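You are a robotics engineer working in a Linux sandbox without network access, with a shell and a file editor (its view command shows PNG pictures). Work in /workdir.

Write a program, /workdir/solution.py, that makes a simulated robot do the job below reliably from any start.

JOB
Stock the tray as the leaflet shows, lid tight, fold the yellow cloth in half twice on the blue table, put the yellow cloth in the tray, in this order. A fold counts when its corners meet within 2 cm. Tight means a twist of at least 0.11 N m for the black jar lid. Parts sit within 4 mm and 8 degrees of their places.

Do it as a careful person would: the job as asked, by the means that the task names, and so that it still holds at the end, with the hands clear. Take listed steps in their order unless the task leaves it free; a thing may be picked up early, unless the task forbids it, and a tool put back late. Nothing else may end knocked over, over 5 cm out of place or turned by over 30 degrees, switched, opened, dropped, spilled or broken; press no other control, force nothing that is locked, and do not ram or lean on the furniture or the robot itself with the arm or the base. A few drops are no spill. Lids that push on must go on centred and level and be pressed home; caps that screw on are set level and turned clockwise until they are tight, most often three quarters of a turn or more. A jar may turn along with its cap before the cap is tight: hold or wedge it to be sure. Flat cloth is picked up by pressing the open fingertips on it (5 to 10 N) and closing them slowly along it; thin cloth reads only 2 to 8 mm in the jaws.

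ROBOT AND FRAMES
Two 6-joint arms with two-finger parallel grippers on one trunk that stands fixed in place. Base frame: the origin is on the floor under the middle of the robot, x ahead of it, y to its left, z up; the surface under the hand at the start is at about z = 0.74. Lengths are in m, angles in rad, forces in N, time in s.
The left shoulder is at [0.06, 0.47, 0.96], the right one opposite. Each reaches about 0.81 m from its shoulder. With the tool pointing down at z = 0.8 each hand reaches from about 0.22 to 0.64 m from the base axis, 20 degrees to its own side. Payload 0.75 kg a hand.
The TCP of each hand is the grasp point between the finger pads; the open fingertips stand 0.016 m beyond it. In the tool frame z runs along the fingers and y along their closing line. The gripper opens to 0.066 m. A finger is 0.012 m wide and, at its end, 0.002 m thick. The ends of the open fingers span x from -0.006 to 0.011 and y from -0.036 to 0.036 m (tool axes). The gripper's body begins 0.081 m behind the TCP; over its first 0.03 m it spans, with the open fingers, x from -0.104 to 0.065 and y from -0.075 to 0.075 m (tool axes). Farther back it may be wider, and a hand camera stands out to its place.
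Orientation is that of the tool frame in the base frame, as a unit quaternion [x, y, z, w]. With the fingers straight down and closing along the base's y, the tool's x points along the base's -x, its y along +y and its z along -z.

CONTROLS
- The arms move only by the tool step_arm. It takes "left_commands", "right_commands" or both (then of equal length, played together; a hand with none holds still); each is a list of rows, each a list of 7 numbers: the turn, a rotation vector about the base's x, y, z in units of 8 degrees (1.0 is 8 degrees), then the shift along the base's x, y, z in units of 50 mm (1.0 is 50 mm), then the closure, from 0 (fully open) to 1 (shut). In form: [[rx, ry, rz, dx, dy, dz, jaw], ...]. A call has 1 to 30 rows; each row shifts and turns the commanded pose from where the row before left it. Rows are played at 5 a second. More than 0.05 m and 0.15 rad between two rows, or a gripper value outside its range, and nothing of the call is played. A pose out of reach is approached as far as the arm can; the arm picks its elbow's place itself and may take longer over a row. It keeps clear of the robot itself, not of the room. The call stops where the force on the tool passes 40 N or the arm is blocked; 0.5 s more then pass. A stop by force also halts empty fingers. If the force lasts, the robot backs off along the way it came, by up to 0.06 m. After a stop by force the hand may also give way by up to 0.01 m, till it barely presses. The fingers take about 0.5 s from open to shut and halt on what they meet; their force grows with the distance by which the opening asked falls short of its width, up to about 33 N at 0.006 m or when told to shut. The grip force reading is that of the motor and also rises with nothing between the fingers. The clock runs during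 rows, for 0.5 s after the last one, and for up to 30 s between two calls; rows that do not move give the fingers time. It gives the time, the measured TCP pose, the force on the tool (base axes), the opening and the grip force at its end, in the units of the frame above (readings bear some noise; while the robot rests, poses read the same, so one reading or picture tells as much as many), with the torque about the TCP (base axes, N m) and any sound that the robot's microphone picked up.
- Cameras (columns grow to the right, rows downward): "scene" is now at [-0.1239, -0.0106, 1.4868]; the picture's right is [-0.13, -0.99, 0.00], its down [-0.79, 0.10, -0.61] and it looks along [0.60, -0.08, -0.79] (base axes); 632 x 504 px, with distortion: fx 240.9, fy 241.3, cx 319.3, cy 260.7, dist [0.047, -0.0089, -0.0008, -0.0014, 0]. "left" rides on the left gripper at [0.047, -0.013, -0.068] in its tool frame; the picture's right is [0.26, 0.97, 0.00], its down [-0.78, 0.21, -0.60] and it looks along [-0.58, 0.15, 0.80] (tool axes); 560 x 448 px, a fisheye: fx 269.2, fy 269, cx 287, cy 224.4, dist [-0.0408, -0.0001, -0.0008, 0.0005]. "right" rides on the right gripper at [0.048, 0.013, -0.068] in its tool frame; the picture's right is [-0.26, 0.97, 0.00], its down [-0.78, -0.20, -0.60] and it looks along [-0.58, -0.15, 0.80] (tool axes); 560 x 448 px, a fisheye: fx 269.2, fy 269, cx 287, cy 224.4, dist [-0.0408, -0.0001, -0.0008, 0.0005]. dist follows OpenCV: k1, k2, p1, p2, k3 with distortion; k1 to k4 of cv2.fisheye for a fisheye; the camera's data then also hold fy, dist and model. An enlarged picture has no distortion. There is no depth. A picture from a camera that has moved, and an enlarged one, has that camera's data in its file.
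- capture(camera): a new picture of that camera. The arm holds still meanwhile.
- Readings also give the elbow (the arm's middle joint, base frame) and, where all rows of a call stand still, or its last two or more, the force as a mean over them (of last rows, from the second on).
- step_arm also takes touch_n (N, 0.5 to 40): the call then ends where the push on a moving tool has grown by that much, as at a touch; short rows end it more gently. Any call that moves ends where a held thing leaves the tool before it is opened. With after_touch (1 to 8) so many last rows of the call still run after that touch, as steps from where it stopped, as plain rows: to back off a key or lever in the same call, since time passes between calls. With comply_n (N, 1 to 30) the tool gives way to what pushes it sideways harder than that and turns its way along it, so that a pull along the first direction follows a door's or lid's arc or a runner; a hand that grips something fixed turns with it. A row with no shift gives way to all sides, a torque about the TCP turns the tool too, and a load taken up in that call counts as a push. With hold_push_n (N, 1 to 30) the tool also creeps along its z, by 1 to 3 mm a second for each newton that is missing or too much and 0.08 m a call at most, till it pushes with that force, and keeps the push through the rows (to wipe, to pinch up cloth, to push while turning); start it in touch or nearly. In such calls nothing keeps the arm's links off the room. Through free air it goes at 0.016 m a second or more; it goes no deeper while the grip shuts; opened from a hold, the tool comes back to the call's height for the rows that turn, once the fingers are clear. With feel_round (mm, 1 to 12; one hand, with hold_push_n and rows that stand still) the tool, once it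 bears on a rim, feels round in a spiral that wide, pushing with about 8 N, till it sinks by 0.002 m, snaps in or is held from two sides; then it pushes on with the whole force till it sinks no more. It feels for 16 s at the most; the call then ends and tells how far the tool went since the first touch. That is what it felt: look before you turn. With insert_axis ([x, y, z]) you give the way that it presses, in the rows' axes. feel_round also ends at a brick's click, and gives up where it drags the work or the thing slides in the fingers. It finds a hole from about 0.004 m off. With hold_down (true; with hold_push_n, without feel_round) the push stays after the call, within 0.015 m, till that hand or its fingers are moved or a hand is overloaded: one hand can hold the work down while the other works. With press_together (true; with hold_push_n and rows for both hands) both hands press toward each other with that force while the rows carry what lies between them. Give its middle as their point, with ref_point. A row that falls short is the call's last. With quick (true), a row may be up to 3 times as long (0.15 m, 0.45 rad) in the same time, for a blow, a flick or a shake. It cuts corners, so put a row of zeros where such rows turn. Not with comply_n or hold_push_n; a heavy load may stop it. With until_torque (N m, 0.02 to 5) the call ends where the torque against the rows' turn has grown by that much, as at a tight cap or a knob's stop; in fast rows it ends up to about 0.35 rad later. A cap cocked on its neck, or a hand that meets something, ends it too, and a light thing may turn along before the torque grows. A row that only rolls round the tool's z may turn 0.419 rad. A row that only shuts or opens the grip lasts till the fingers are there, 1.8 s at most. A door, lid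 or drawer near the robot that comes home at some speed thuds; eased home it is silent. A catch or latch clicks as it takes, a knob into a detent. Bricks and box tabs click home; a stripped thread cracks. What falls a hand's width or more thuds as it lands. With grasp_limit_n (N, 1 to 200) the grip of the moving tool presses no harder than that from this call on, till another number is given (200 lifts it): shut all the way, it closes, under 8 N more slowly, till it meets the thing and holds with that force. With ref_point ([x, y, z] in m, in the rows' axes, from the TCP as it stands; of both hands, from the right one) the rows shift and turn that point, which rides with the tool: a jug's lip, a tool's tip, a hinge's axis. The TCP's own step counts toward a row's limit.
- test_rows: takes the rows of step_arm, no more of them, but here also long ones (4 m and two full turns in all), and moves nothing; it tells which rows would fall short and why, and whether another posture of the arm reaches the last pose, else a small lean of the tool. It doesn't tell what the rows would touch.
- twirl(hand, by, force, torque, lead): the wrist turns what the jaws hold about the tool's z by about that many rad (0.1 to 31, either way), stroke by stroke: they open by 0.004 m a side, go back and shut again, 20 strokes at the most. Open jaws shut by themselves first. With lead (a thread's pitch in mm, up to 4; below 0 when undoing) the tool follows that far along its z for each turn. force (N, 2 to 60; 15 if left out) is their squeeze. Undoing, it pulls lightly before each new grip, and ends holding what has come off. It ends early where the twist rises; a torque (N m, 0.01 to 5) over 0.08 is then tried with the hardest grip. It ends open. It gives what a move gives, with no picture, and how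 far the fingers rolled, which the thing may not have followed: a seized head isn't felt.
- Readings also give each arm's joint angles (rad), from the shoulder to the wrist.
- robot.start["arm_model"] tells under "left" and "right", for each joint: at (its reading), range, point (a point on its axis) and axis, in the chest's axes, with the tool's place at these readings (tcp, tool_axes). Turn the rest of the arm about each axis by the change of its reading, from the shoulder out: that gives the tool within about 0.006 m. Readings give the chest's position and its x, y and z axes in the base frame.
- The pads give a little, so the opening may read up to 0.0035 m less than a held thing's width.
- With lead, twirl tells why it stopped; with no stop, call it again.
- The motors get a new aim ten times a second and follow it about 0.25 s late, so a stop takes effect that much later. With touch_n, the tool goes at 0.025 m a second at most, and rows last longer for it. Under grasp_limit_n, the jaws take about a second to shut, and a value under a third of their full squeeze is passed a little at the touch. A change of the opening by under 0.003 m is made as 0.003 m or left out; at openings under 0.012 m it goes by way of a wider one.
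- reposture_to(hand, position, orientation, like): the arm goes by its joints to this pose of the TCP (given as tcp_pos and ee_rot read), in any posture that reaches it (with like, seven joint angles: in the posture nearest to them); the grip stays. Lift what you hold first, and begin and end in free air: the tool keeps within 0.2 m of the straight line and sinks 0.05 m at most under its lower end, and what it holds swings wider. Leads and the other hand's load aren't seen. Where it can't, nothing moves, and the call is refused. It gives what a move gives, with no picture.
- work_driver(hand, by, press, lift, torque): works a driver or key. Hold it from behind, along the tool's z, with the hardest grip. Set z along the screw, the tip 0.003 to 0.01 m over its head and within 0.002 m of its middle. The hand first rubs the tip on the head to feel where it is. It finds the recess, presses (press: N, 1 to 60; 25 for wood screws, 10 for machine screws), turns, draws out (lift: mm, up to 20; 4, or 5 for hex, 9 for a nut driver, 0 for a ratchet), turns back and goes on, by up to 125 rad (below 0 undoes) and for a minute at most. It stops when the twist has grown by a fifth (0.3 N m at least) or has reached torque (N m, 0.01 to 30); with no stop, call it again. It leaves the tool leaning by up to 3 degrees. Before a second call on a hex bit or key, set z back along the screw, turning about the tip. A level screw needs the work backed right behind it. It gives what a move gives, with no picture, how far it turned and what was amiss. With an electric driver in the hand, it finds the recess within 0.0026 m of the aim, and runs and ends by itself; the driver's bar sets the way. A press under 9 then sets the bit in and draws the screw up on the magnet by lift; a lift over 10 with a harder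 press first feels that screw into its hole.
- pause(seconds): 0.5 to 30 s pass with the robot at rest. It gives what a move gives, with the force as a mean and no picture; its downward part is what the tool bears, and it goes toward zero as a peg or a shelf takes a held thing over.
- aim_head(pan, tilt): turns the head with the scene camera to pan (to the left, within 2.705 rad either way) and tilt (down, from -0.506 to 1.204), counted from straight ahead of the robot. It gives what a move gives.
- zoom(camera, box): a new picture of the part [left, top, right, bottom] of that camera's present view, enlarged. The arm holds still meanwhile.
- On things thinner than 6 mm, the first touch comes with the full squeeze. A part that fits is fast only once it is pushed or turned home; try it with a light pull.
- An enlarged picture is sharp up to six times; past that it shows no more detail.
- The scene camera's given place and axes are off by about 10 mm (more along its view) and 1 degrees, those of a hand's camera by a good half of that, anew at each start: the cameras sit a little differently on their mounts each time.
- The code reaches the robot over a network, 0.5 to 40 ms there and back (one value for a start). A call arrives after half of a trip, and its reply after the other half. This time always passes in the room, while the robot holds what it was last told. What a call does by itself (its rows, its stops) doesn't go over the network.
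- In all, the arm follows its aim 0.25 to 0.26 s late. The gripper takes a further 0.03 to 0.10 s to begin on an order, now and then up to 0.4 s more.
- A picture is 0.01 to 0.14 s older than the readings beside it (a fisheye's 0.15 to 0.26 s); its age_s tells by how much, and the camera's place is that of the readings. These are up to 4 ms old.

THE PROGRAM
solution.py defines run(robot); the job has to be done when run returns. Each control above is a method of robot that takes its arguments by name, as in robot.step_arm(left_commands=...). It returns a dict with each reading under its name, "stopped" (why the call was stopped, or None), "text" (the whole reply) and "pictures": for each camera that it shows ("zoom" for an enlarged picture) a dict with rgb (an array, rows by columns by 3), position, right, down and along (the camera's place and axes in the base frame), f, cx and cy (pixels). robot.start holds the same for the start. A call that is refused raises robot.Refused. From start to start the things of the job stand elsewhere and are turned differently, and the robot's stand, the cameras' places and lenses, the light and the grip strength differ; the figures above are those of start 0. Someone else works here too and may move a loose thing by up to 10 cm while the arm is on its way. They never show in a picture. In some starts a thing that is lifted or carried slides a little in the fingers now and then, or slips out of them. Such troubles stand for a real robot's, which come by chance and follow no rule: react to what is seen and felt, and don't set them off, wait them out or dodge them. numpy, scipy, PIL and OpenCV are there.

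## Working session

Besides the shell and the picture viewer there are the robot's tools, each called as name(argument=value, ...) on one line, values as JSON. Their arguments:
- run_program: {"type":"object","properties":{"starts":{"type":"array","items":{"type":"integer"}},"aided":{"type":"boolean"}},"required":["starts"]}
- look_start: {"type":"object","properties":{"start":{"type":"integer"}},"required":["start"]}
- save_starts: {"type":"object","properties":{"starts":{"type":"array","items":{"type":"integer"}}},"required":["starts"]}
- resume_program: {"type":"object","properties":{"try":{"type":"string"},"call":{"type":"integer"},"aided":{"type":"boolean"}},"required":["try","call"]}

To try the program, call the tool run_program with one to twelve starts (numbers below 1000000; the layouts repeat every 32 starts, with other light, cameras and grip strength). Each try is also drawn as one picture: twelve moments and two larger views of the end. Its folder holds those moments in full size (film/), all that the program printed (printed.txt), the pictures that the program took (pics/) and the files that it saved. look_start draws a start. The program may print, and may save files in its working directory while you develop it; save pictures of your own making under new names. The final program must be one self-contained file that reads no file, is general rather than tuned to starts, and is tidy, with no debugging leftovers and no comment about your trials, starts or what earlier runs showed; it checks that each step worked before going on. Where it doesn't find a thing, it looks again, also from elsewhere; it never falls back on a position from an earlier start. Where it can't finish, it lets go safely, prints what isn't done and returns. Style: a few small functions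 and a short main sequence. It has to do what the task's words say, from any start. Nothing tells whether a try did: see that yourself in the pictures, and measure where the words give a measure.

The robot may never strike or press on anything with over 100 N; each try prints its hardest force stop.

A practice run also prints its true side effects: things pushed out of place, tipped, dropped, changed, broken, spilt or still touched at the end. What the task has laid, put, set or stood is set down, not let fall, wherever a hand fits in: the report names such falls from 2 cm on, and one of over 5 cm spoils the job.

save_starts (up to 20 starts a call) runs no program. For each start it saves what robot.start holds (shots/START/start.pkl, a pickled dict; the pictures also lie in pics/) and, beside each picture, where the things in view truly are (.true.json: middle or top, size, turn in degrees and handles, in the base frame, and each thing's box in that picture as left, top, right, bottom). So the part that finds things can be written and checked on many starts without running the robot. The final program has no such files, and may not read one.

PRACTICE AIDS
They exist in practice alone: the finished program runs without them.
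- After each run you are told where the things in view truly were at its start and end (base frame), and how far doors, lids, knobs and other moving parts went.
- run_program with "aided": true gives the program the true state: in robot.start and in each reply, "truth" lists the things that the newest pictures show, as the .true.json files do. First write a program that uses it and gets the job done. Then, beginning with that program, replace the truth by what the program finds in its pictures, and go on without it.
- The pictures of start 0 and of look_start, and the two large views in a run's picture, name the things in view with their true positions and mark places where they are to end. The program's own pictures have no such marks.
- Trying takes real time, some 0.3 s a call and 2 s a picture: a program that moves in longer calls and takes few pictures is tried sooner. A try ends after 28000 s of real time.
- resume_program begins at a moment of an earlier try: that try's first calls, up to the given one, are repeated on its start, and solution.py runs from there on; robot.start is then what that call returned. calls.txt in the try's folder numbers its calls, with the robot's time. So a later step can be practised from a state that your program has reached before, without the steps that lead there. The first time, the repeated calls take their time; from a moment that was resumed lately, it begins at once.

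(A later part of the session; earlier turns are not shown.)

run_program(starts=[128,129,130,132,133,134,135,136,137,141,142,151], aided=true)

```text
start 128: the program ran to its end; ended at 830 s after 671 calls; force stops 0; side effects: none; picture: runs/041_start128/film.png
truly, at the start (base frame, m): white tester jar middle [0.428, 0.024, 0.766], turned -115.0 degrees; tester spray middle [0.358, 0.119, 0.779], turned 15.0 degrees; orange roll-on middle [0.615, 0.052, 0.775], turned -66.0 degrees; massage stick middle [0.475, -0.083, 0.749], turned -88.0 degrees; black jar lid middle [0.501, 0.01, 0.747], turned -99.0 degrees; yellow cloth middle [0.541, 0.269, 0.758], its own corners [[0.503, 0.198, 0.741], [0.442, 0.336, 0.742], [0.588, 0.251, 0.767], [0.619, 0.146, 0.741]], 29% lying open; blue table top [0.546, 0.018, 0.74], turned 90.0 degrees; tray top [0.416, -0.282, 0.746], turned -90.0 degrees; wooden tray middle [0.45, -0.282, 0.755], turned -90.0 degrees
truly, at the end (base frame, m): white tester jar middle [0.563, -0.2, 0.776], turned -6.0 degrees; tester spray middle [0.566, -0.273, 0.789], turned -29.0 degrees; orange roll-on middle [0.566, -0.324, 0.785], turned -156.0 degrees; massage stick middle [0.567, -0.374, 0.794], turned -16.0 degrees; black jar lid middle [0.563, -0.2, 0.799], turned -133.0 degrees; yellow cloth middle [0.402, -0.288, 0.751], its own corners [[0.485, -0.222, 0.751], [0.46, -0.206, 0.774], [0.476, -0.207, 0.747], [0.445, -0.204, 0.747]], 28% lying open; blue table top [0.546, 0.018, 0.74], turned 90.0 degrees; tray top [0.411, -0.286, 0.746], turned -88.0 degrees; spray carton middle [0.346, -0.56, 0.756], turned -6.0 degrees; soap middle [0.461, -0.56, 0.75], turned -6.0 degrees; wooden tray middle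 [0.445, -0.285, 0.755], turned -88.0 degrees; red coupling middle [0.516, 0.572, 0.748], turned 90.0 degrees; gift box inner wall middle [0.446, -0.673, 0.741], turned to -0.0 degrees (shut 90.0, open 0.0); balm tin middle [0.551, -0.565, 0.749], turned -90.0 degrees; blue coupling middle [0.461, 0.672, 0.748], turned 90.0 degrees; gift box right front ear middle [0.325, -0.726, 0.741], turned to -0.0 degrees (shut 90.0, open 0.0)
truly, parts that move: gift box inner wall turns from 90 (shut) to 0 (open) degrees: -0 at the start, -0 to -0 on the way, -0 at the end; gift box right front ear turns from 90 (shut) to 0 (open) degrees: -0 at the start, -0 to -0 on the way, -0 at the end; gift box wall top turns from 90 (shut) to 0 (open) degrees: -0 at the start, -0 to -0 on the way, -0 at the end; gift box front wall turns from 90 (shut) to 0 (open) degrees: -0 at the start, -0 to -0 on the way, -0 at the end; gift box left front ear turns from 90 (shut) to 0 (open) degrees: -0 at the start, -0 to -0 on the way, -0 at the end
variant 0
The job is done.

start 129: the program ran to its end; ended at 756 s after 601 calls; force stops 0; side effects: none; picture: runs/041_start129/film.png
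truly, at the start (base frame, m): white tester jar middle [0.428, 0.22, 0.766], turned 163.0 degrees; tester spray middle [0.39, 0.119, 0.779], turned -48.0 degrees; orange roll-on middle [0.472, 0.031, 0.775], turned -25.0 degrees; massage stick middle [0.454, -0.084, 0.749], turned -62.0 degrees; black jar lid middle [0.347, 0.009, 0.747], turned 91.0 degrees; yellow cloth middle [0.548, 0.352, 0.757], its own corners [[0.504, 0.284, 0.741], [0.478, 0.408, 0.769], [0.589, 0.332, 0.768], [0.615, 0.228, 0.742]], 28% lying open; blue table top [0.546, 0.018, 0.74], turned 90.0 degrees; tray top [0.416, -0.282, 0.746], turned -90.0 degrees; wooden tray middle [0.45, -0.282, 0.755], turned -90.0 degrees; tray leaflet middle [0.729, -0.145, 0.873], turned -92.0 degrees
truly, at the end (base frame, m): white tester jar middle [0.572, -0.203, 0.776], turned -115.0 degrees; tester spray middle [0.571, -0.272, 0.789], turned -123.0 degrees; orange roll-on middle [0.571, -0.324, 0.785], turned -25.0 degrees; massage stick middle [0.569, -0.374, 0.794], turned -14.0 degrees; black jar lid middle [0.572, -0.203, 0.799], turned 45.0 degrees; yellow cloth middle [0.411, -0.282, 0.75], its own corners [[0.475, -0.19, 0.75], [0.487, -0.213, 0.757], [0.487, -0.216, 0.751], [0.462, -0.204, 0.758]], 27% lying open; blue table top [0.546, 0.018, 0.74], turned 90.0 degrees; tray top [0.417, -0.28, 0.746], turned -91.0 degrees; spray carton middle [0.346, -0.56, 0.756], turned -6.0 degrees; soap middle [0.461, -0.56, 0.75], turned -6.0 degrees; wooden tray middle [0.451, -0.281, 0.755], turned -91.0 degrees; red coupling middle [0.516, 0.572, 0.748], turned 90.0 degrees; balm tin middle [0.551, -0.565, 0.749], turned -90.0 degrees; gift box inner wall middle [0.446, -0.673, 0.741], turned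 to -0.0 degrees (shut 90.0, open 0.0); blue coupling middle [0.461, 0.672, 0.748], turned 90.0 degrees; gift box right front ear middle [0.325, -0.726, 0.741], turned to -0.0 degrees (shut 90.0, open 0.0)
truly, parts that move: gift box inner wall turns from 90 (shut) to 0 (open) degrees: -0 at the start, -0 to -0 on the way, -0 at the end; gift box right front ear turns from 90 (shut) to 0 (open) degrees: -0 at the start, -0 to -0 on the way, -0 at the end; gift box wall top turns from 90 (shut) to 0 (open) degrees: -0 at the start, -0 to -0 on the way, -0 at the end; gift box front wall turns from 90 (shut) to 0 (open) degrees: -0 at the start, -0 to -0 on the way, -0 at the end; gift box left front ear turns from 90 (shut) to 0 (open) degrees: -0 at the start, -0 to -0 on the way, -0 at the end
variant 1
The job is done.

start 130: the program ran to its end; ended at 907 s after 734 calls; force stops 0; side effects: none; picture: runs/041_start130/film.png
truly, at the start (base frame, m): white tester jar middle [0.544, 0.085, 0.766], turned 114.0 degrees; tester spray middle [0.508, 0.185, 0.779], turned 75.0 degrees; orange roll-on middle [0.28, 0.043, 0.775], turned -27.0 degrees; massage stick middle [0.412, -0.047, 0.749], turned -74.0 degrees; black jar lid middle [0.459, 0.071, 0.747], turned -119.0 degrees; yellow cloth middle [0.57, 0.299, 0.758], its own corners [[0.516, 0.239, 0.741], [0.494, 0.381, 0.742], [0.631, 0.268, 0.755], [0.627, 0.163, 0.741]], 28% lying open; blue table top [0.546, 0.018, 0.74], turned 90.0 degrees; tray top [0.416, -0.282, 0.746], turned -90.0 degrees; wooden tray middle [0.45, -0.282, 0.755], turned -90.0 degrees
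truly, at the end (base frame, m): white tester jar middle [0.547, -0.204, 0.776], turned 119.0 degrees; tester spray middle [0.55, -0.273, 0.789], turned -1.0 degrees; orange roll-on middle [0.553, -0.326, 0.785], turned -42.0 degrees; massage stick middle [0.556, -0.375, 0.794], turned -15.0 degrees; black jar lid middle [0.547, -0.204, 0.799], turned 99.0 degrees; yellow cloth middle [0.391, -0.286, 0.751], its own corners [[0.453, -0.207, 0.748], [0.469, -0.214, 0.747], [0.473, -0.211, 0.757], [0.47, -0.212, 0.754]], 26% lying open; blue table top [0.546, 0.018, 0.74], turned 90.0 degrees; tray top [0.397, -0.289, 0.746], turned -88.0 degrees; spray carton middle [0.346, -0.56, 0.756], turned -6.0 degrees; soap middle [0.461, -0.56, 0.75], turned -6.0 degrees; wooden tray middle [0.431, -0.288, 0.755], turned -88.0 degrees; red coupling middle [0.516, 0.572, 0.748], turned 90.0 degrees; gift box inner wall middle [0.446, -0.673, 0.741], turned to -0.0 degrees (shut 90.0, open 0.0); balm tin middle [0.551, -0.565, 0.749], turned -90.0 degrees; gift box right front ear middle [0.326, -0.726, 0.741], turned to -0.0 degrees (shut 90.0, open 0.0); blue coupling middle [0.461, 0.672, 0.748], turned 90.0 degrees
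truly, parts that move: gift box inner wall turns from 90 (shut) to 0 (open) degrees: -0 at the start, -0 to -0 on the way, -0 at the end; gift box right front ear turns from 90 (shut) to 0 (open) degrees: -0 at the start, -0 to -0 on the way, -0 at the end; gift box wall top turns from 90 (shut) to 0 (open) degrees: -0 at the start, -0 to -0 on the way, -0 at the end; gift box front wall turns from 90 (shut) to 0 (open) degrees: -0 at the start, -0 to -0 on the way, -0 at the end; gift box left front ear turns from 90 (shut) to 0 (open) degrees: -0 at the start, -0 to -0 on the way, -0 at the end
variant 1
The job is done.

start 132: the program ran to its end; ended at 678 s after 536 calls; force stops 0; side effects: none; picture: runs/041_start132/film.png
truly, at the start (base frame, m): white tester jar middle [0.551, -0.107, 0.766], turned 162.0 degrees; tester spray middle [0.302, 0.171, 0.779], turned -117.0 degrees; orange roll-on middle [0.328, 0.053, 0.775], turned 97.0 degrees; massage stick middle [0.358, -0.083, 0.749], turned -127.0 degrees; black jar lid middle [0.455, 0.05, 0.747], turned 119.0 degrees; yellow cloth middle [0.563, 0.324, 0.756], its own corners [[0.498, 0.278, 0.741], [0.511, 0.428, 0.742], [0.619, 0.298, 0.756], [0.587, 0.2, 0.741]], 31% lying open; blue table top [0.546, 0.018, 0.74], turned 90.0 degrees; tray top [0.416, -0.282, 0.746], turned -90.0 degrees; wooden tray middle [0.45, -0.282, 0.755], turned -90.0 degrees; tray leaflet middle [0.732, -0.202, 0.873], turned -90.0 degrees
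truly, at the end (base frame, m): white tester jar middle [0.571, -0.2, 0.776], turned -77.0 degrees; tester spray middle [0.57, -0.272, 0.789], turned -132.0 degrees; orange roll-on middle [0.57, -0.325, 0.785], turned 83.0 degrees; massage stick middle [0.57, -0.373, 0.794], turned -20.0 degrees; black jar lid middle [0.571, -0.2, 0.799], turned 66.0 degrees; yellow cloth middle [0.411, -0.284, 0.75], its own corners [[0.486, -0.199, 0.748], [0.473, -0.202, 0.75], [0.486, -0.219, 0.754], [0.485, -0.217, 0.755]], 26% lying open; blue table top [0.546, 0.018, 0.74], turned 90.0 degrees; tray top [0.416, -0.281, 0.746], turned -90.0 degrees; spray carton middle [0.346, -0.56, 0.756], turned -6.0 degrees; soap middle [0.461, -0.56, 0.75], turned -6.0 degrees; wooden tray middle [0.45, -0.281, 0.755], turned -90.0 degrees; red coupling middle [0.516, 0.572, 0.748], turned 90.0 degrees; balm tin middle [0.551, -0.565, 0.749], turned -90.0 degrees; gift box inner wall middle [0.446, -0.673, 0.741], turned to -0.0 degrees (shut 90.0, open 0.0); blue coupling middle [0.461, 0.672, 0.748], turned 90.0 degrees; gift box right front ear middle [0.325, -0.726, 0.741], turned to -0.0 degrees (shut 90.0, open 0.0)
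truly, parts that move: gift box inner wall turns from 90 (shut) to 0 (open) degrees: -0 at the start, -0 to -0 on the way, -0 at the end; gift box right front ear turns from 90 (shut) to 0 (open) degrees: -0 at the start, -0 to -0 on the way, -0 at the end; gift box wall top turns from 90 (shut) to 0 (open) degrees: -0 at the start, -0 to -0 on the way, -0 at the end; gift box front wall turns from 90 (shut) to 0 (open) degrees: -0 at the start, -0 to -0 on the way, -0 at the end; gift box left front ear turns from 90 (shut) to 0 (open) degrees: -0 at the start, -0 to -0 on the way, -0 at the end
variant 1
The job is done.

start 133: the program ran to its end; ended at 524 s after 477 calls; force stops 3, the hardest at 40 N; side effects: none; picture: runs/041_start133/film.png
truly, at the start (base frame, m): white tester jar middle [0.507, 0.015, 0.766], turned 103.0 degrees; tester spray middle [0.508, 0.206, 0.779], turned -122.0 degrees; orange roll-on middle [0.418, -0.022, 0.775], turned 173.0 degrees; massage stick middle [0.405, 0.033, 0.749], turned -100.0 degrees; black jar lid middle [0.341, 0.144, 0.747], turned -74.0 degrees; yellow cloth middle [0.585, 0.425, 0.758], its own corners [[0.574, 0.35, 0.741], [0.493, 0.452, 0.766], [0.609, 0.419, 0.78], [0.707, 0.349, 0.742]], 26% lying open; blue table top [0.546, 0.118, 0.74], turned 90.0 degrees; tray top [0.416, -0.182, 0.746], turned -90.0 degrees; wooden tray middle [0.45, -0.182, 0.755], turned -90.0 degrees; tray leaflet middle [0.74, -0.117, 0.873], turned -90.0 degrees
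truly, at the end (base frame, m): white tester jar middle [0.624, -0.027, 0.776], turned 59.0 degrees; tester spray middle [0.508, 0.206, 0.779], turned -122.0 degrees; orange roll-on middle [0.422, 0.022, 0.775], turned 180.0 degrees; massage stick middle [0.4, 0.094, 0.75], turned -76.0 degrees; black jar lid middle [0.624, -0.027, 0.799], turned 50.0 degrees; yellow cloth middle [0.585, 0.425, 0.758], its own corners [[0.574, 0.35, 0.741], [0.493, 0.452, 0.766], [0.609, 0.419, 0.78], [0.707, 0.349, 0.742]], 26% lying open; blue table top [0.546, 0.118, 0.74], turned 90.0 degrees; tray top [0.469, -0.107, 0.746], turned -90.0 degrees; spray carton middle [0.346, -0.46, 0.756], turned -6.0 degrees; soap middle [0.461, -0.46, 0.75], turned -6.0 degrees; gift box right front ear middle [0.325, -0.626, 0.741], turned to -0.0 degrees (shut 90.0, open 0.0); gift box inner wall middle [0.446, -0.573, 0.741], turned to -0.0 degrees (shut 90.0, open 0.0); gift box wall top middle [0.446, -0.6, 0.741], turned to -0.0 degrees (shut 90.0, open 0.0); gift box front wall middle [0.446, -0.628, 0.741], turned to -0.0 degrees (shut 90.0, open 0.0); balm tin middle [0.551, -0.465, 0.749], turned -90.0 degrees; gift box right side middle [0.325, -0.723, 0.741], turned to 0.0 degrees (shut 90.0, open 0.0)
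truly, parts that move: gift box right front ear turns from 90 (shut) to 0 (open) degrees: -0 at the start, -0 to -0 on the way, -0 at the end; gift box inner wall turns from 90 (shut) to 0 (open) degrees: -0 at the start, -0 to -0 on the way, -0 at the end; gift box wall top turns from 90 (shut) to 0 (open) degrees: -0 at the start, -0 to -0 on the way, -0 at the end; gift box front wall turns from 90 (shut) to 0 (open) degrees: -0 at the start, -0 to -0 on the way, -0 at the end; gift box right side turns from 90 (shut) to 0 (open) degrees: 0 at the start, 0 to 0 on the way, 0 at the end
variant 0
Stopped: the lid did not get tight. Not done: tighten the lid; stock the spray; stock the roll-on; stock the stick; fold the cloth and put it in the tray

start 134: the program ran to its end; ended at 993 s after 733 calls; force stops 0; side effects: none; picture: runs/041_start134/film.png
truly, at the start (base frame, m): white tester jar middle [0.568, -0.086, 0.766], turned 90.0 degrees; tester spray middle [0.434, 0.092, 0.779], turned -26.0 degrees; orange roll-on middle [0.378, 0.063, 0.775], turned 120.0 degrees; massage stick middle [0.479, -0.067, 0.749], turned -75.0 degrees; black jar lid middle [0.475, 0.017, 0.747], turned -103.0 degrees; yellow cloth middle [0.518, 0.276, 0.756], its own corners [[0.502, 0.188, 0.743], [0.412, 0.301, 0.765], [0.566, 0.277, 0.767], [0.656, 0.215, 0.742]], 31% lying open; blue table top [0.546, 0.018, 0.74], turned 90.0 degrees; tray top [0.416, -0.282, 0.746], turned -90.0 degrees; wooden tray middle [0.45, -0.282, 0.755], turned -90.0 degrees; tray leaflet middle [0.727, -0.195, 0.873], turned -89.0 degrees
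truly, at the end (base frame, m): white tester jar middle [0.571, -0.202, 0.776], turned 165.0 degrees; tester spray middle [0.573, -0.272, 0.789], turned 6.0 degrees; orange roll-on middle [0.571, -0.325, 0.785], turned 81.0 degrees; massage stick middle [0.572, -0.373, 0.794], turned -14.0 degrees; black jar lid middle [0.571, -0.202, 0.799], turned -131.0 degrees; yellow cloth middle [0.414, -0.282, 0.752], its own corners [[0.49, -0.208, 0.763], [0.487, -0.209, 0.747], [0.482, -0.206, 0.764], [0.486, -0.209, 0.762]], 25% lying open; blue table top [0.546, 0.018, 0.74], turned 90.0 degrees; tray top [0.418, -0.28, 0.746], turned -90.0 degrees; spray carton middle [0.346, -0.56, 0.756], turned -6.0 degrees; soap middle [0.461, -0.56, 0.75], turned -6.0 degrees; wooden tray middle [0.452, -0.28, 0.755], turned -90.0 degrees; red coupling middle [0.516, 0.572, 0.748], turned 90.0 degrees; gift box inner wall middle [0.446, -0.673, 0.741], turned to -0.0 degrees (shut 90.0, open 0.0); balm tin middle [0.551, -0.565, 0.749], turned -90.0 degrees; gift box right front ear middle [0.325, -0.726, 0.741], turned to -0.0 degrees (shut 90.0, open 0.0); blue coupling middle [0.461, 0.672, 0.748], turned 90.0 degrees
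truly, parts that move: gift box inner wall turns from 90 (shut) to 0 (open) degrees: -0 at the start, -0 to -0 on the way, -0 at the end; gift box right front ear turns from 90 (shut) to 0 (open) degrees: -0 at the start, -0 to -0 on the way, -0 at the end; gift box wall top turns from 90 (shut) to 0 (open) degrees: -0 at the start, -0 to -0 on the way, -0 at the end; gift box front wall turns from 90 (shut) to 0 (open) degrees: -0 at the start, -0 to -0 on the way, -0 at the end; gift box left front ear turns from 90 (shut) to 0 (open) degrees: -0 at the start, -0 to -0 on the way, -0 at the end
variant 0
The job is done.

start 135: the program ran to its end; ended at 753 s after 604 calls; force stops 0; side effects: none; picture: runs/041_start135/film.png
truly, at the start (base frame, m): white tester jar middle [0.506, -0.073, 0.766], turned -52.0 degrees; tester spray middle [0.513, 0.01, 0.779], turned -72.0 degrees; orange roll-on middle [0.417, 0.1, 0.775], turned 151.0 degrees; massage stick middle [0.413, -0.114, 0.749], turned -78.0 degrees; black jar lid middle [0.638, 0.079, 0.747], turned -128.0 degrees; yellow cloth middle [0.512, 0.324, 0.758], its own corners [[0.459, 0.263, 0.741], [0.446, 0.414, 0.742], [0.565, 0.296, 0.762], [0.548, 0.196, 0.741]], 26% lying open; tray top [0.416, -0.282, 0.746], turned -90.0 degrees; wooden tray middle [0.45, -0.282, 0.755], turned -90.0 degrees
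truly, at the end (base frame, m): white tester jar middle [0.566, -0.203, 0.776], turned -67.0 degrees; tester spray middle [0.568, -0.272, 0.789], turned -57.0 degrees; orange roll-on middle [0.568, -0.326, 0.785], turned 136.0 degrees; massage stick middle [0.568, -0.375, 0.794], turned -16.0 degrees; black jar lid middle [0.566, -0.203, 0.799], turned -49.0 degrees; yellow cloth middle [0.408, -0.29, 0.751], its own corners [[0.477, -0.198, 0.75], [0.481, -0.224, 0.75], [0.477, -0.219, 0.75], [0.465, -0.196, 0.751]], 27% lying open; blue table top [0.546, 0.018, 0.74], turned 90.0 degrees; tray top [0.414, -0.284, 0.746], turned -89.0 degrees; spray carton middle [0.346, -0.56, 0.756], turned -6.0 degrees; soap middle [0.461, -0.56, 0.75], turned -6.0 degrees; red coupling middle [0.516, 0.572, 0.748], turned 90.0 degrees; wooden tray middle [0.448, -0.284, 0.755], turned -89.0 degrees; blue coupling middle [0.461, 0.672, 0.748], turned 90.0 degrees; gift box inner wall middle [0.446, -0.673, 0.741], turned to -0.0 degrees (shut 90.0, open 0.0); balm tin middle [0.551, -0.565, 0.749], turned -90.0 degrees; gift box right front ear middle [0.325, -0.726, 0.741], turned to -0.0 degrees (shut 90.0, open 0.0)
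truly, parts that move: gift box inner wall turns from 90 (shut) to 0 (open) degrees: -0 at the start, -0 to -0 on the way, -0 at the end; gift box right front ear turns from 90 (shut) to 0 (open) degrees: -0 at the start, -0 to -0 on the way, -0 at the end; gift box wall top turns from 90 (shut) to 0 (open) degrees: -0 at the start, -0 to -0 on the way, -0 at the end; gift box front wall turns from 90 (shut) to 0 (open) degrees: -0 at the start, -0 to -0 on the way, -0 at the end; gift box left front ear turns from 90 (shut) to 0 (open) degrees: -0 at the start, -0 to -0 on the way, -0 at the end
variant 1
The job is done.

start 136: the program ran to its end; ended at 167 s after 155 calls; force stops 0; side effects: none; picture: runs/041_start136/film.png
truly, at the start (base frame, m): white tester jar middle [0.502, 0.214, 0.766], turned 130.0 degrees; tester spray middle [0.611, 0.081, 0.779], turned 102.0 degrees; orange roll-on middle [0.343, 0.042, 0.775], turned -9.0 degrees; massage stick middle [0.431, 0.026, 0.749], turned -119.0 degrees; black jar lid middle [0.538, 0.003, 0.747], turned -108.0 degrees; yellow cloth middle [0.587, 0.379, 0.758], its own corners [[0.549, 0.308, 0.741], [0.5, 0.455, 0.741], [0.643, 0.381, 0.771], [0.644, 0.257, 0.741]], 30% lying open; blue table top [0.596, 0.068, 0.74], turned 90.0 degrees; tray top [0.466, -0.232, 0.746], turned -90.0 degrees; red coupling middle [0.566, 0.622, 0.748], turned 90.0 degrees; wooden tray middle [0.5, -0.232, 0.755], turned -90.0 degrees; yellow plug middle [0.674, 0.623, 0.746], turned 90.0 degrees
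truly, at the end (base frame, m): white tester jar middle [0.622, -0.151, 0.776], turned 80.0 degrees; tester spray middle [0.611, 0.081, 0.779], turned 102.0 degrees; orange roll-on middle [0.343, 0.042, 0.775], turned -9.0 degrees; massage stick middle [0.431, 0.026, 0.749], turned -119.0 degrees; black jar lid middle [0.559, -0.202, 0.765], turned 16.0 degrees; yellow cloth middle [0.587, 0.379, 0.758], its own corners [[0.549, 0.308, 0.741], [0.5, 0.455, 0.741], [0.643, 0.381, 0.771], [0.644, 0.257, 0.741]], 30% lying open; blue table top [0.596, 0.068, 0.74], turned 90.0 degrees; tray top [0.467, -0.231, 0.746], turned -90.0 degrees; spray carton middle [0.396, -0.51, 0.756], turned -6.0 degrees; soap middle [0.511, -0.51, 0.75], turned -6.0 degrees; gift box right front ear middle [0.375, -0.676, 0.741], turned to -0.0 degrees (shut 90.0, open 0.0); gift box inner wall middle [0.496, -0.623, 0.741], turned to -0.0 degrees (shut 90.0, open 0.0); gift box wall top middle [0.496, -0.65, 0.741], turned to -0.0 degrees (shut 90.0, open 0.0); balm tin middle [0.601, -0.515, 0.749], turned -90.0 degrees; gift box front wall middle [0.496, -0.678, 0.741], turned to -0.0 degrees (shut 90.0, open 0.0); wooden tray middle [0.501, -0.231, 0.755], turned -90.0 degrees
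truly, parts that move: gift box right front ear turns from 90 (shut) to 0 (open) degrees: -0 at the start, -0 to -0 on the way, -0 at the end; gift box inner wall turns from 90 (shut) to 0 (open) degrees: -0 at the start, -0 to -0 on the way, -0 at the end; gift box wall top turns from 90 (shut) to 0 (open) degrees: -0 at the start, -0 to -0 on the way, -0 at the end; gift box front wall turns from 90 (shut) to 0 (open) degrees: -0 at the start, -0 to -0 on the way, -0 at the end
variant 0
Stopped: no hand can get at the lid. Not done: set its lid on; tighten the lid; stock the spray; stock the roll-on; stock the stick; fold the cloth and put it in the tray

start 137: the program ran to its end; ended at 923 s after 692 calls; force stops 0; side effects: none; picture: runs/041_start137/film.png
truly, at the start (base frame, m): white tester jar middle [0.433, 0.077, 0.766], turned -57.0 degrees; tester spray middle [0.511, -0.054, 0.779], turned 33.0 degrees; orange roll-on middle [0.507, 0.097, 0.775], turned 170.0 degrees; massage stick middle [0.355, -0.115, 0.749], turned -87.0 degrees; black jar lid middle [0.35, -0.015, 0.747], turned -45.0 degrees; yellow cloth middle [0.519, 0.363, 0.757], its own corners [[0.469, 0.302, 0.741], [0.438, 0.446, 0.742], [0.581, 0.344, 0.768], [0.581, 0.221, 0.741]], 32% lying open; blue table top [0.546, 0.018, 0.74], turned 90.0 degrees; tray top [0.416, -0.282, 0.746], turned -90.0 degrees; wooden tray middle [0.45, -0.282, 0.755], turned -90.0 degrees
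truly, at the end (base frame, m): white tester jar middle [0.573, -0.202, 0.776], turned -53.0 degrees; tester spray middle [0.57, -0.273, 0.789], turned 3.0 degrees; orange roll-on middle [0.571, -0.326, 0.785], turned 91.0 degrees; massage stick middle [0.571, -0.375, 0.794], turned -15.0 degrees; black jar lid middle [0.573, -0.202, 0.799], turned 89.0 degrees; yellow cloth middle [0.409, -0.272, 0.751], its own corners [[0.479, -0.203, 0.752], [0.473, -0.213, 0.757], [0.482, -0.194, 0.749], [0.477, -0.193, 0.75]], 26% lying open; blue table top [0.546, 0.018, 0.74], turned 90.0 degrees; tray top [0.417, -0.281, 0.746], turned -90.0 degrees; spray carton middle [0.346, -0.56, 0.756], turned -6.0 degrees; soap middle [0.461, -0.56, 0.75], turned -6.0 degrees; wooden tray middle [0.451, -0.281, 0.755], turned -90.0 degrees; red coupling middle [0.516, 0.572, 0.748], turned 90.0 degrees; gift box inner wall middle [0.446, -0.673, 0.741], turned to -0.0 degrees (shut 90.0, open 0.0); balm tin middle [0.551, -0.565, 0.749], turned -90.0 degrees; gift box right front ear middle [0.325, -0.726, 0.741], turned to -0.0 degrees (shut 90.0, open 0.0); blue coupling middle [0.461, 0.672, 0.748], turned 90.0 degrees
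truly, parts that move: gift box inner wall turns from 90 (shut) to 0 (open) degrees: -0 at the start, -0 to -0 on the way, -0 at the end; gift box right front ear turns from 90 (shut) to 0 (open) degrees: -0 at the start, -0 to -0 on the way, -0 at the end; gift box wall top turns from 90 (shut) to 0 (open) degrees: -0 at the start, -0 to -0 on the way, -0 at the end; gift box front wall turns from 90 (shut) to 0 (open) degrees: -0 at the start, -0 to -0 on the way, -0 at the end; gift box left front ear turns from 90 (shut) to 0 (open) degrees: -0 at the start, -0 to -0 on the way, -0 at the end
variant 0
The job is done.

start 141: the program ran to its end; ended at 718 s after 558 calls; force stops 1, the hardest at 40 N; side effects: none; picture: runs/041_start141/film.png
truly, at the start (base frame, m): white tester jar middle [0.518, 0.048, 0.766], turned 12.0 degrees; tester spray middle [0.498, -0.118, 0.779], turned -117.0 degrees; orange roll-on middle [0.366, -0.017, 0.775], turned 150.0 degrees; massage stick middle [0.49, -0.044, 0.749], turned -61.0 degrees; black jar lid middle [0.293, -0.068, 0.747], turned -70.0 degrees; yellow cloth middle [0.565, 0.259, 0.759], its own corners [[0.509, 0.194, 0.741], [0.493, 0.339, 0.741], [0.626, 0.24, 0.756], [0.58, 0.129, 0.742]], 29% lying open; blue table top [0.546, 0.018, 0.74], turned 90.0 degrees; tray top [0.416, -0.282, 0.746], turned -90.0 degrees; wooden tray middle [0.45, -0.282, 0.755], turned -90.0 degrees; tray leaflet middle [0.73, -0.172, 0.873], turned -90.0 degrees
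truly, at the end (base frame, m): white tester jar middle [0.567, -0.202, 0.776], turned -141.0 degrees; tester spray middle [0.57, -0.271, 0.789], turned -133.0 degrees; orange roll-on middle [0.571, -0.325, 0.785], turned 150.0 degrees; massage stick middle [0.571, -0.373, 0.794], turned -16.0 degrees; black jar lid middle [0.567, -0.202, 0.799], turned -107.0 degrees; yellow cloth middle [0.409, -0.276, 0.751], its own corners [[0.482, -0.207, 0.752], [0.456, -0.19, 0.761], [0.483, -0.193, 0.753], [0.486, -0.21, 0.767]], 27% lying open; blue table top [0.546, 0.018, 0.74], turned 90.0 degrees; tray top [0.416, -0.283, 0.746], turned -89.0 degrees; spray carton middle [0.346, -0.56, 0.756], turned -6.0 degrees; soap middle [0.461, -0.56, 0.75], turned -6.0 degrees; red coupling middle [0.516, 0.572, 0.748], turned 90.0 degrees; wooden tray middle [0.45, -0.283, 0.755], turned -89.0 degrees; gift box inner wall middle [0.446, -0.673, 0.741], turned to -0.0 degrees (shut 90.0, open 0.0); balm tin middle [0.551, -0.565, 0.749], turned -90.0 degrees; gift box right front ear middle [0.326, -0.726, 0.741], turned to -0.0 degrees (shut 90.0, open 0.0); blue coupling middle [0.461, 0.672, 0.748], turned 90.0 degrees
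truly, parts that move: gift box inner wall turns from 90 (shut) to 0 (open) degrees: -0 at the start, -0 to -0 on the way, -0 at the end; gift box right front ear turns from 90 (shut) to 0 (open) degrees: -0 at the start, -0 to -0 on the way, -0 at the end; gift box wall top turns from 90 (shut) to 0 (open) degrees: -0 at the start, -0 to -0 on the way, -0 at the end; gift box front wall turns from 90 (shut) to 0 (open) degrees: -0 at the start, -0 to -0 on the way, -0 at the end; gift box left front ear turns from 90 (shut) to 0 (open) degrees: -0 at the start, -0 to -0 on the way, -0 at the end
variant 1
The job is done.

start 142: the program ran to its end; ended at 116 s after 97 calls; force stops 0; side effects: none; picture: runs/041_start142/film.png
truly, at the start (base frame, m): white tester jar middle [0.397, 0.121, 0.766], turned 169.0 degrees; tester spray middle [0.488, 0.066, 0.779], turned -15.0 degrees; orange roll-on middle [0.488, -0.028, 0.775], turned -157.0 degrees; massage stick middle [0.494, -0.104, 0.749], turned -87.0 degrees; black jar lid middle [0.555, 0.026, 0.747], turned 133.0 degrees; yellow cloth middle [0.562, 0.341, 0.757], its own corners [[0.507, 0.279, 0.741], [0.502, 0.444, 0.75], [0.606, 0.308, 0.761], [0.616, 0.208, 0.743]], 28% lying open; blue table top [0.546, 0.018, 0.74], turned 90.0 degrees; tray top [0.416, -0.282, 0.746], turned -90.0 degrees; wooden tray middle [0.45, -0.282, 0.755], turned -90.0 degrees; tray leaflet middle [0.728, -0.152, 0.873], turned -92.0 degrees
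truly, at the end (base frame, m): white tester jar middle [0.57, -0.201, 0.776], turned -161.0 degrees; tester spray middle [0.488, 0.066, 0.779], turned -15.0 degrees; orange roll-on middle [0.488, -0.028, 0.775], turned -157.0 degrees; massage stick middle [0.494, -0.104, 0.749], turned -87.0 degrees; black jar lid middle [0.555, 0.026, 0.747], turned 133.0 degrees; yellow cloth middle [0.562, 0.341, 0.757], its own corners [[0.507, 0.279, 0.741], [0.502, 0.444, 0.75], [0.606, 0.308, 0.761], [0.616, 0.208, 0.743]], 28% lying open; blue table top [0.546, 0.018, 0.74], turned 90.0 degrees; tray top [0.416, -0.282, 0.746], turned -90.0 degrees; spray carton middle [0.346, -0.56, 0.756], turned -6.0 degrees; soap middle [0.461, -0.56, 0.75], turned -6.0 degrees; wooden tray middle [0.45, -0.282, 0.755], turned -90.0 degrees; red coupling middle [0.516, 0.572, 0.748], turned 90.0 degrees; balm tin middle [0.551, -0.565, 0.749], turned -90.0 degrees; gift box inner wall middle [0.446, -0.673, 0.741], turned to -0.0 degrees (shut 90.0, open 0.0); blue coupling middle [0.461, 0.672, 0.748], turned 90.0 degrees; gift box right front ear middle [0.325, -0.726, 0.741], turned to -0.0 degrees (shut 90.0, open 0.0)
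truly, parts that move: gift box inner wall turns from 90 (shut) to 0 (open) degrees: -0 at the start, -0 to -0 on the way, -0 at the end; gift box right front ear turns from 90 (shut) to 0 (open) degrees: -0 at the start, -0 to -0 on the way, -0 at the end; gift box wall top turns from 90 (shut) to 0 (open) degrees: -0 at the start, -0 to -0 on the way, -0 at the end; gift box front wall turns from 90 (shut) to 0 (open) degrees: -0 at the start, -0 to -0 on the way, -0 at the end
variant 1
Stopped: no hand can get at the lid. Not done: set its lid on; tighten the lid; stock the spray; stock the roll-on; stock the stick; fold the cloth and put it in the tray

start 151: the program ran to its end; ended at 431 s after 417 calls; force stops 0; side effects: none; picture: runs/041_start151/film.png
truly, at the start (base frame, m): white tester jar middle [0.608, 0.054, 0.766], turned 172.0 degrees; tester spray middle [0.499, 0.106, 0.779], turned -46.0 degrees; orange roll-on middle [0.521, -0.084, 0.775], turned -91.0 degrees; massage stick middle [0.438, -0.044, 0.749], turned -82.0 degrees; black jar lid middle [0.399, 0.058, 0.747], turned -150.0 degrees; yellow cloth middle [0.521, 0.32, 0.757], its own corners [[0.477, 0.246, 0.741], [0.449, 0.397, 0.742], [0.565, 0.298, 0.772], [0.585, 0.22, 0.741]], 27% lying open; blue table top [0.596, 0.068, 0.74], turned 90.0 degrees; tray top [0.466, -0.232, 0.746], turned -90.0 degrees; wooden tray middle [0.5, -0.232, 0.755], turned -90.0 degrees
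truly, at the end (base frame, m): white tester jar middle [0.658, -0.071, 0.776], turned -61.0 degrees; tester spray middle [0.499, 0.106, 0.779], turned -46.0 degrees; orange roll-on middle [0.524, -0.022, 0.775], turned -70.0 degrees; massage stick middle [0.435, -0.012, 0.75], turned 101.0 degrees; black jar lid middle [0.658, -0.071, 0.802], turned -129.0 degrees; yellow cloth middle [0.521, 0.32, 0.757], its own corners [[0.477, 0.246, 0.741], [0.449, 0.397, 0.742], [0.565, 0.298, 0.772], [0.585, 0.22, 0.741]], 27% lying open; blue table top [0.596, 0.068, 0.74], turned 90.0 degrees; tray top [0.504, -0.154, 0.746], turned -89.0 degrees; spray carton middle [0.396, -0.51, 0.756], turned -6.0 degrees; soap middle [0.511, -0.51, 0.75], turned -6.0 degrees; gift box right front ear middle [0.375, -0.676, 0.741], turned to -0.0 degrees (shut 90.0, open 0.0); gift box inner wall middle [0.496, -0.623, 0.741], turned to -0.0 degrees (shut 90.0, open 0.0); gift box wall top middle [0.496, -0.65, 0.741], turned to -0.0 degrees (shut 90.0, open 0.0); balm tin middle [0.601, -0.515, 0.749], turned -90.0 degrees; gift box front wall middle [0.496, -0.678, 0.741], turned to -0.0 degrees (shut 90.0, open 0.0)
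truly, parts that move: gift box right front ear turns from 90 (shut) to 0 (open) degrees: -0 at the start, -0 to -0 on the way, -0 at the end; gift box inner wall turns from 90 (shut) to 0 (open) degrees: -0 at the start, -0 to -0 on the way, -0 at the end; gift box wall top turns from 90 (shut) to 0 (open) degrees: -0 at the start, -0 to -0 on the way, -0 at the end; gift box front wall turns from 90 (shut) to 0 (open) degrees: -0 at the start, -0 to -0 on the way, -0 at the end
variant 1
Stopped: the lid did not get tight. Not done: tighten the lid; stock the spray; stock the roll-on; stock the stick; fold the cloth and put it in the tray
```

```bash
cd /workdir; for s in 128 130 132 141 133 151; do echo == $s; grep -E "\] (loaded|unloaded|twist)" runs/041_start$s/log.txt | sed 's/np.float64//g' | cut -c1-170 | head -27; done
```

```text
== 128
[137 t=141] loaded [ 5.4  2.7 18.9]
[141 t=148] unloaded 23 1 14.3 [0.04, 0.03, 0.0] slid [-2.2 -0.2 -1.5] back [-0.1  0.   0.3] [10.1  5.   5.1]
[145 t=152] twist 0 0.02 -177.0 47.0 0.802 [0.449, -0.282] -90.0
[159 t=167] loaded [ 2.4  0.5 19.3]
[163 t=174] unloaded 23 1 14.1 [0.08, 0.06, 0.05] slid [-1.6  6.  -1.5] back [0.1 0.  0.3] [7.6 4.1 7. ]
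[167 t=178] twist 184 0.06 -178.0 -137.0 0.801 [0.449, -0.283] -90.0
[181 t=193] loaded [ 8.3  4.6 19.3]
[185 t=200] unloaded 23 1 14.15 [0.08, 0.04, 0.17] slid [-0.3  3.7 -1.9] back [0.  0.2 0.1] [8.8 3.7 4.3]
[189 t=204] twist 368 0.1 160.0 40.0 0.799 [0.447, -0.284] -90.0
[202 t=219] loaded [-5.2 -1.5 16.4]
[206 t=226] unloaded 23 3 14 [0.18, 0.19, 0.14] slid [-0.5  3.2 -0.9] back [-0.1  0.2  0.5] [-2.  -1.3  3.1]
[210 t=229] twist 552 0.17 -17.0 -141.0 0.799 [0.447, -0.284] -90.0
[226 t=246] loaded [-4.1 -2.1 17.8]
[230 t=253] unloaded 23 1 15.96 [0.15, 0.18, 0.19] slid [-1.5  6.5 -1. ] back [ 0.  -0.   0.2] [8.1 4.  6.8]
[234 t=257] twist 736 0.17 163.0 37.0 0.799 [0.447, -0.284] -90.0
[248 t=273] loaded [4.1 2.2 9.4]
[252 t=280] unloaded 23 1 17.792000000000005 [0.23, 0.19, 0.23] slid [ 0.3  4.8 -9.1] back [0.5 0.5 0.5] [1.5 0.1 7.7]
[256 t=284] twist 920 0.22 -7.0 -134.0 0.799 [0.443, -0.286] -89.0
== 130
[172 t=183] loaded [ 9.2  5.7 10.4]
[176 t=191] unloaded 23 2 16.35 [-0.03, -0.01, 0.03] slid [-0.3  1.7 -2.4] back [-1.1  1.4  0.8] [-3.9 -4.   3.6]
[180 t=194] twist 0 -0.0 32.0 6.0 0.802 [0.449, -0.282] -90.0
[192 t=208] loaded [ 6.9  3.2 20.2]
[196 t=216] unloaded 23 1 16.75 [0.07, 0.0, 0.04] slid [-3.9 -0.1 -2.5] back [-0.6  1.   0.6] [6.5 1.2 7.3]
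[200 t=219] twist 184 0.04 30.0 -177.0 0.801 [0.446, -0.283] -89.0
[212 t=234] loaded [-2.2 -2.3 15.9]
[216 t=241] unloaded 23 1 16.75 [0.01, 0.0, 0.16] slid [-3.8  1.4 -5.5] back [-0.3  0.4  0.2] [ 3.9 -1.1  7. ]
[220 t=245] twist 368 0.06 18.0 4.0 0.799 [0.443, -0.285] -89.0
[234 t=261] loaded [ 5.   1.2 20.9]
[238 t=268] unloaded 23 3 16.45 [0.16, 0.09, 0.17] slid [-4.  -2.2 -2.7] back [-0.   0.4  0.4] [-5.2 -4.9  7.4]
[242 t=271] twist 552 0.14 -160.0 -174.0 0.799 [0.439, -0.287] -88.0
[255 t=287] loaded [ 8.   3.4 21.6]
[259 t=294] unloaded 23 1 18.582000000000004 [0.13, 0.18, 0.2] slid [-2.1  0.6 -1.8] back [0.2 1.6 0.5] [-10.   -8.4   6.8]
[263 t=297] twist 736 0.17 20.0 5.0 0.799 [0.436, -0.288] -88.0
[277 t=312] loaded [12.   5.1 23.6]
[280 t=317] unloaded 13 3 21.120000000000005 [0.16, 0.12] slid [-2.3 -0.9 -0.2] back [-2.9  3.3  0.6] [-3.  -3.8 -3.4]
[284 t=320] twist 920 0.14 -83.0 -98.0 0.799 [0.433, -0.287] -88.0
[298 t=334] loaded [-6.1 -3.7 25.4]
[301 t=338] unloaded 11 3 23.50100000000001 [0.16, 0.15] slid [-1.  -0.4 -0.8] back [-0.5  0.8  0.7] [7.  2.5 1.8]
[305 t=341] twist 1024 0.16 -165.0 174.0 0.799 [0.432, -0.288] -88.0
[319 t=354] loaded [ 5.4  1.  23.3]
[322 t=358] unloaded 11 2 25.50600000000001 [0.22, 0.18] slid [-4.   7.9 -9.5] back [0.1 0.3 0.4] [-0.3 -0.8  3.9]
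[326 t=362] twist 1112 0.2 119.0 99.0 0.799 [0.431, -0.288] -88.0
== 132
[138 t=141] loaded [-4.6 -1.9  5.5]
[142 t=148] unloaded 23 1 16.45 [-0.01, 0.07, 0.0] slid [-0.4  3.2 -3.1] back [0.3 1.  0.7] [11.5  6.3  9. ]
[146 t=151] twist 0 0.02 114.0 -112.0 0.802 [0.448, -0.283] -90.0
[160 t=166] loaded [-6.5 -3.7 18.8]
[164 t=173] unloaded 23 0 16.45 [0.06, 0.06, 0.03] slid [-0.3  5.1 -1.9] back [2.2 0.9 0.8] [6.2 2.6 1.3]
[168 t=177] twist 184 0.05 113.0 65.0 0.801 [0.449, -0.282] -90.0
[181 t=192] loaded [ 7.4  4.2 21.5]
[185 t=198] unloaded 23 0 16.45 [0.0, 0.01, 0.15] slid [-1.8  5.5 -3.1] back [0.4 0.4 0.4] [12.3  5.5  6.8]
[189 t=202] twist 368 0.05 93.0 -116.0 0.799 [0.449, -0.282] -90.0
[203 t=217] loaded [-0.4 -0.1 18.8]
[207 t=224] unloaded 23 2 16.6 [0.17, 0.23, 0.22] slid [-2.1  1.6 -3.1] back [-0.6  2.1  1.1] [-7.2 -3.9 -0.7]
[211 t=228] twist 552 0.21 -77.0 66.0 0.799 [0.45, -0.281] -90.0
== 141
[137 t=144] loaded [-11.9  -5.5  18.7]
[141 t=151] unloaded 23 3 14.35 [0.09, 0.02, 0.01] slid [-1.7 -1.1 -1.4] back [-0.2  0.7  0.1] [-13.3  -7.7   6. ]
[145 t=155] twist 0 0.04 54.0 75.0 0.802 [0.451, -0.281] -90.0
[159 t=171] loaded [12.3  6.1  8. ]
[163 t=178] unloaded 23 1 14.25 [0.05, 0.0, 0.05] slid [ 0.2  1.1 -2.4] back [-1.   0.9  0.5] [-16.2  -8.5  -0.6]
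[167 t=182] twist 184 0.03 52.0 -109.0 0.801 [0.449, -0.282] -90.0
[181 t=198] loaded [-7.7 -4.7 17.4]
[185 t=205] unloaded 23 2 14.55 [0.02, 0.04, 0.16] slid [-2.1  2.4 -2.6] back [-1.1  0.6  0.1] [-6.  -3.  -0.3]
[189 t=208] twist 368 0.07 35.0 71.0 0.799 [0.447, -0.283] -90.0
[202 t=223] loaded [-0.8  0.3  9.4]
[206 t=230] unloaded 23 1 14.45 [0.19, 0.19, 0.18] slid [-3.6  5.5 -2.9] back [0.1 0.2 0.2] [-15.6  -8.5   0.3]
[210 t=234] twist 552 0.19 -141.0 -107.0 0.799 [0.447, -0.283] -90.0
== 133
[136 t=152] loaded [15.2 12.8  7.7]
[139 t=157] unloaded 11 15 14.1 [0.01, 0.19] slid [-7.6  4.3 -8.1] back [0.3 1.2 0.8] [-8.8 -7.3  1.3]
[143 t=161] twist 0 0.1 48.0 170.0 0.803 [0.448, -0.183] -90.0
[156 t=174] loaded [ 8.5  7.  18.5]
[159 t=178] unloaded 11 14 14.15 [0.03, 0.09] slid [ -5.6   1.6 -10.2] back [-0.   0.8  0.8] [-3.6 -2.6  1.5]
[163 t=182] twist 88 0.06 48.0 90.0 0.803 [0.448, -0.183] -90.0
[177 t=195] loaded [-1.3  2.9 17.8]
[180 t=199] unloaded 11 14 14.0 [0.04, 0.06] slid [-5.2  4.5 -5.5] back [0.5 0.7 0.1] [1.7 0.4 7.1]
[184 t=203] twist 176 0.05 48.0 3.0 0.802 [0.448, -0.183] -90.0
[198 t=216] loaded [-8.2 -3.5 15.5]
[201 t=220] unloaded 11 14 14.05 [0.03, 0.09] slid [-5.3  2.4 -6.1] back [0.3 0.6 0.3] [-14.6 -13.2   1.6]
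[205 t=224] twist 264 0.06 47.0 -85.0 0.801 [0.448, -0.183] -90.0
[217 t=236] loaded [ 7.   5.5 13.8]
[220 t=241] unloaded 11 15 14.05 [0.0, 0.06] slid [-5.9  5.7 -5.2] back [-0.2  1.1  0.4] [-2.4 -1.6  3. ]
[224 t=245] twist 352 0.03 47.0 -174.0 0.801 [0.447, -0.185] -90.0
[237 t=258] loaded [14.9 11.5  8.5]
[240 t=262] unloaded 11 15 14.15 [0.02, 0.1] slid [-2.9  0.6 -2.4] back [-0.5  1.7  0.5] [-4.2 -3.6  2. ]
[244 t=266] twist 440 0.06 45.0 96.0 0.8 [0.444, -0.188] -91.0
[258 t=279] loaded [12.3  9.2 17.2]
[261 t=284] unloaded 12 14 14 [0.11, 0.17] slid [-11.9   5.4 -14.6] back [0.7 0.9 0.9] [-8.8 -6.6  0.7]
[265 t=289] twist 528 0.14 11.0 9.0 0.799 [0.444, -0.188] -91.0
[279 t=303] loaded [-5.  -0.6 17.6]
[282 t=308] unloaded 13 14 14.05 [0.16, 0.2] slid [-4.7  2.7 -7.4] back [0.1 0.9 0.4] [-13.8 -11.3   1.3]
[286 t=311] twist 624 0.18 -89.0 -91.0 0.799 [0.444, -0.189] -91.0
[298 t=324] loaded [-3.1  0.9 16.7]
[304 t=331] twist 728 0.0 -146.0 -150.0 0.799 [0.45, -0.184] -92.0
[317 t=342] loaded [-6.   0.8 19.8]
== 151
[192 t=204] loaded [13.9  9.4 13.8]
[197 t=208] twist 0 0.0 66.0 161.0 0.804 [0.494, -0.233] -89.0
[211 t=219] loaded [-1.   1.8 13.1]
[216 t=225] twist 96 0.0 27.0 106.0 0.804 [0.497, -0.23] -91.0
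[229 t=237] loaded [-10.3  -3.1  13.7]
[234 t=243] twist 192 0.0 -14.0 62.0 0.804 [0.501, -0.228] -91.0
[246 t=254] loaded [18.2  7.1  1.9]
[249 t=259] unloaded 12 23 14 [-0.01, 0.04] slid [-27.4   9.3   0.6] back [-13.4  28.9   1.2] [-9.9 -6.7  2.5]
[253 t=263] twist 296 0.02 -12.0 42.0 0.803 [0.497, -0.216] -90.0
[276 t=288] loaded [3.1 1.2 2.6]
[279 t=292] unloaded 11 22 14 [-0.01, 0.07] slid [-12.1   5.7  -0.2] back [-8.2 20.6  0.9] [-10.5  -9.    3.4]
[283 t=296] twist 392 0.03 -57.0 -10.0 0.803 [0.503, -0.201] -89.0
[295 t=310] loaded [7.5 3.3 1.2]
[298 t=315] unloaded 13 29 14 [0.06, 0.15] slid [-9.6 -4.3  0.3] back [-14.   27.5   0.6] [-5.5 -5.4  3.4]
[302 t=319] twist 480 0.1 -88.0 -44.0 0.803 [0.511, -0.172] -86.0
[323 t=344] loaded [3.2 4.8 9.7]
[328 t=350] twist 584 0.0 -60.0 -53.0 0.803 [0.514, -0.173] -87.0
[340 t=361] loaded [3.7 4.4 8.8]
[345 t=369] twist 648 0.0 -58.0 -88.0 0.803 [0.516, -0.168] -88.0
[358 t=380] loaded [ 3.5  4.1 14.3]
[363 t=385] twist 704 0.0 -56.0 -96.0 0.803 [0.525, -0.163] -88.0
[376 t=396] loaded [12.9  7.2  0.7]
[378 t=399] unloaded 6 31 15.549000000000003 [0.05] slid [-3.5 -5.4  0.3] back [-7.3 21.4  3. ] [3.9 3.5 0.7]
[382 t=403] twist 760 0.05 -73.0 -120.0 0.803 [0.533, -0.157] -88.0
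[393 t=413] loaded [11.8  7.8 12.7]
[398 t=419] twist 808 0.0 -61.0 -129.0 0.802 [0.538, -0.153] -89.0
```

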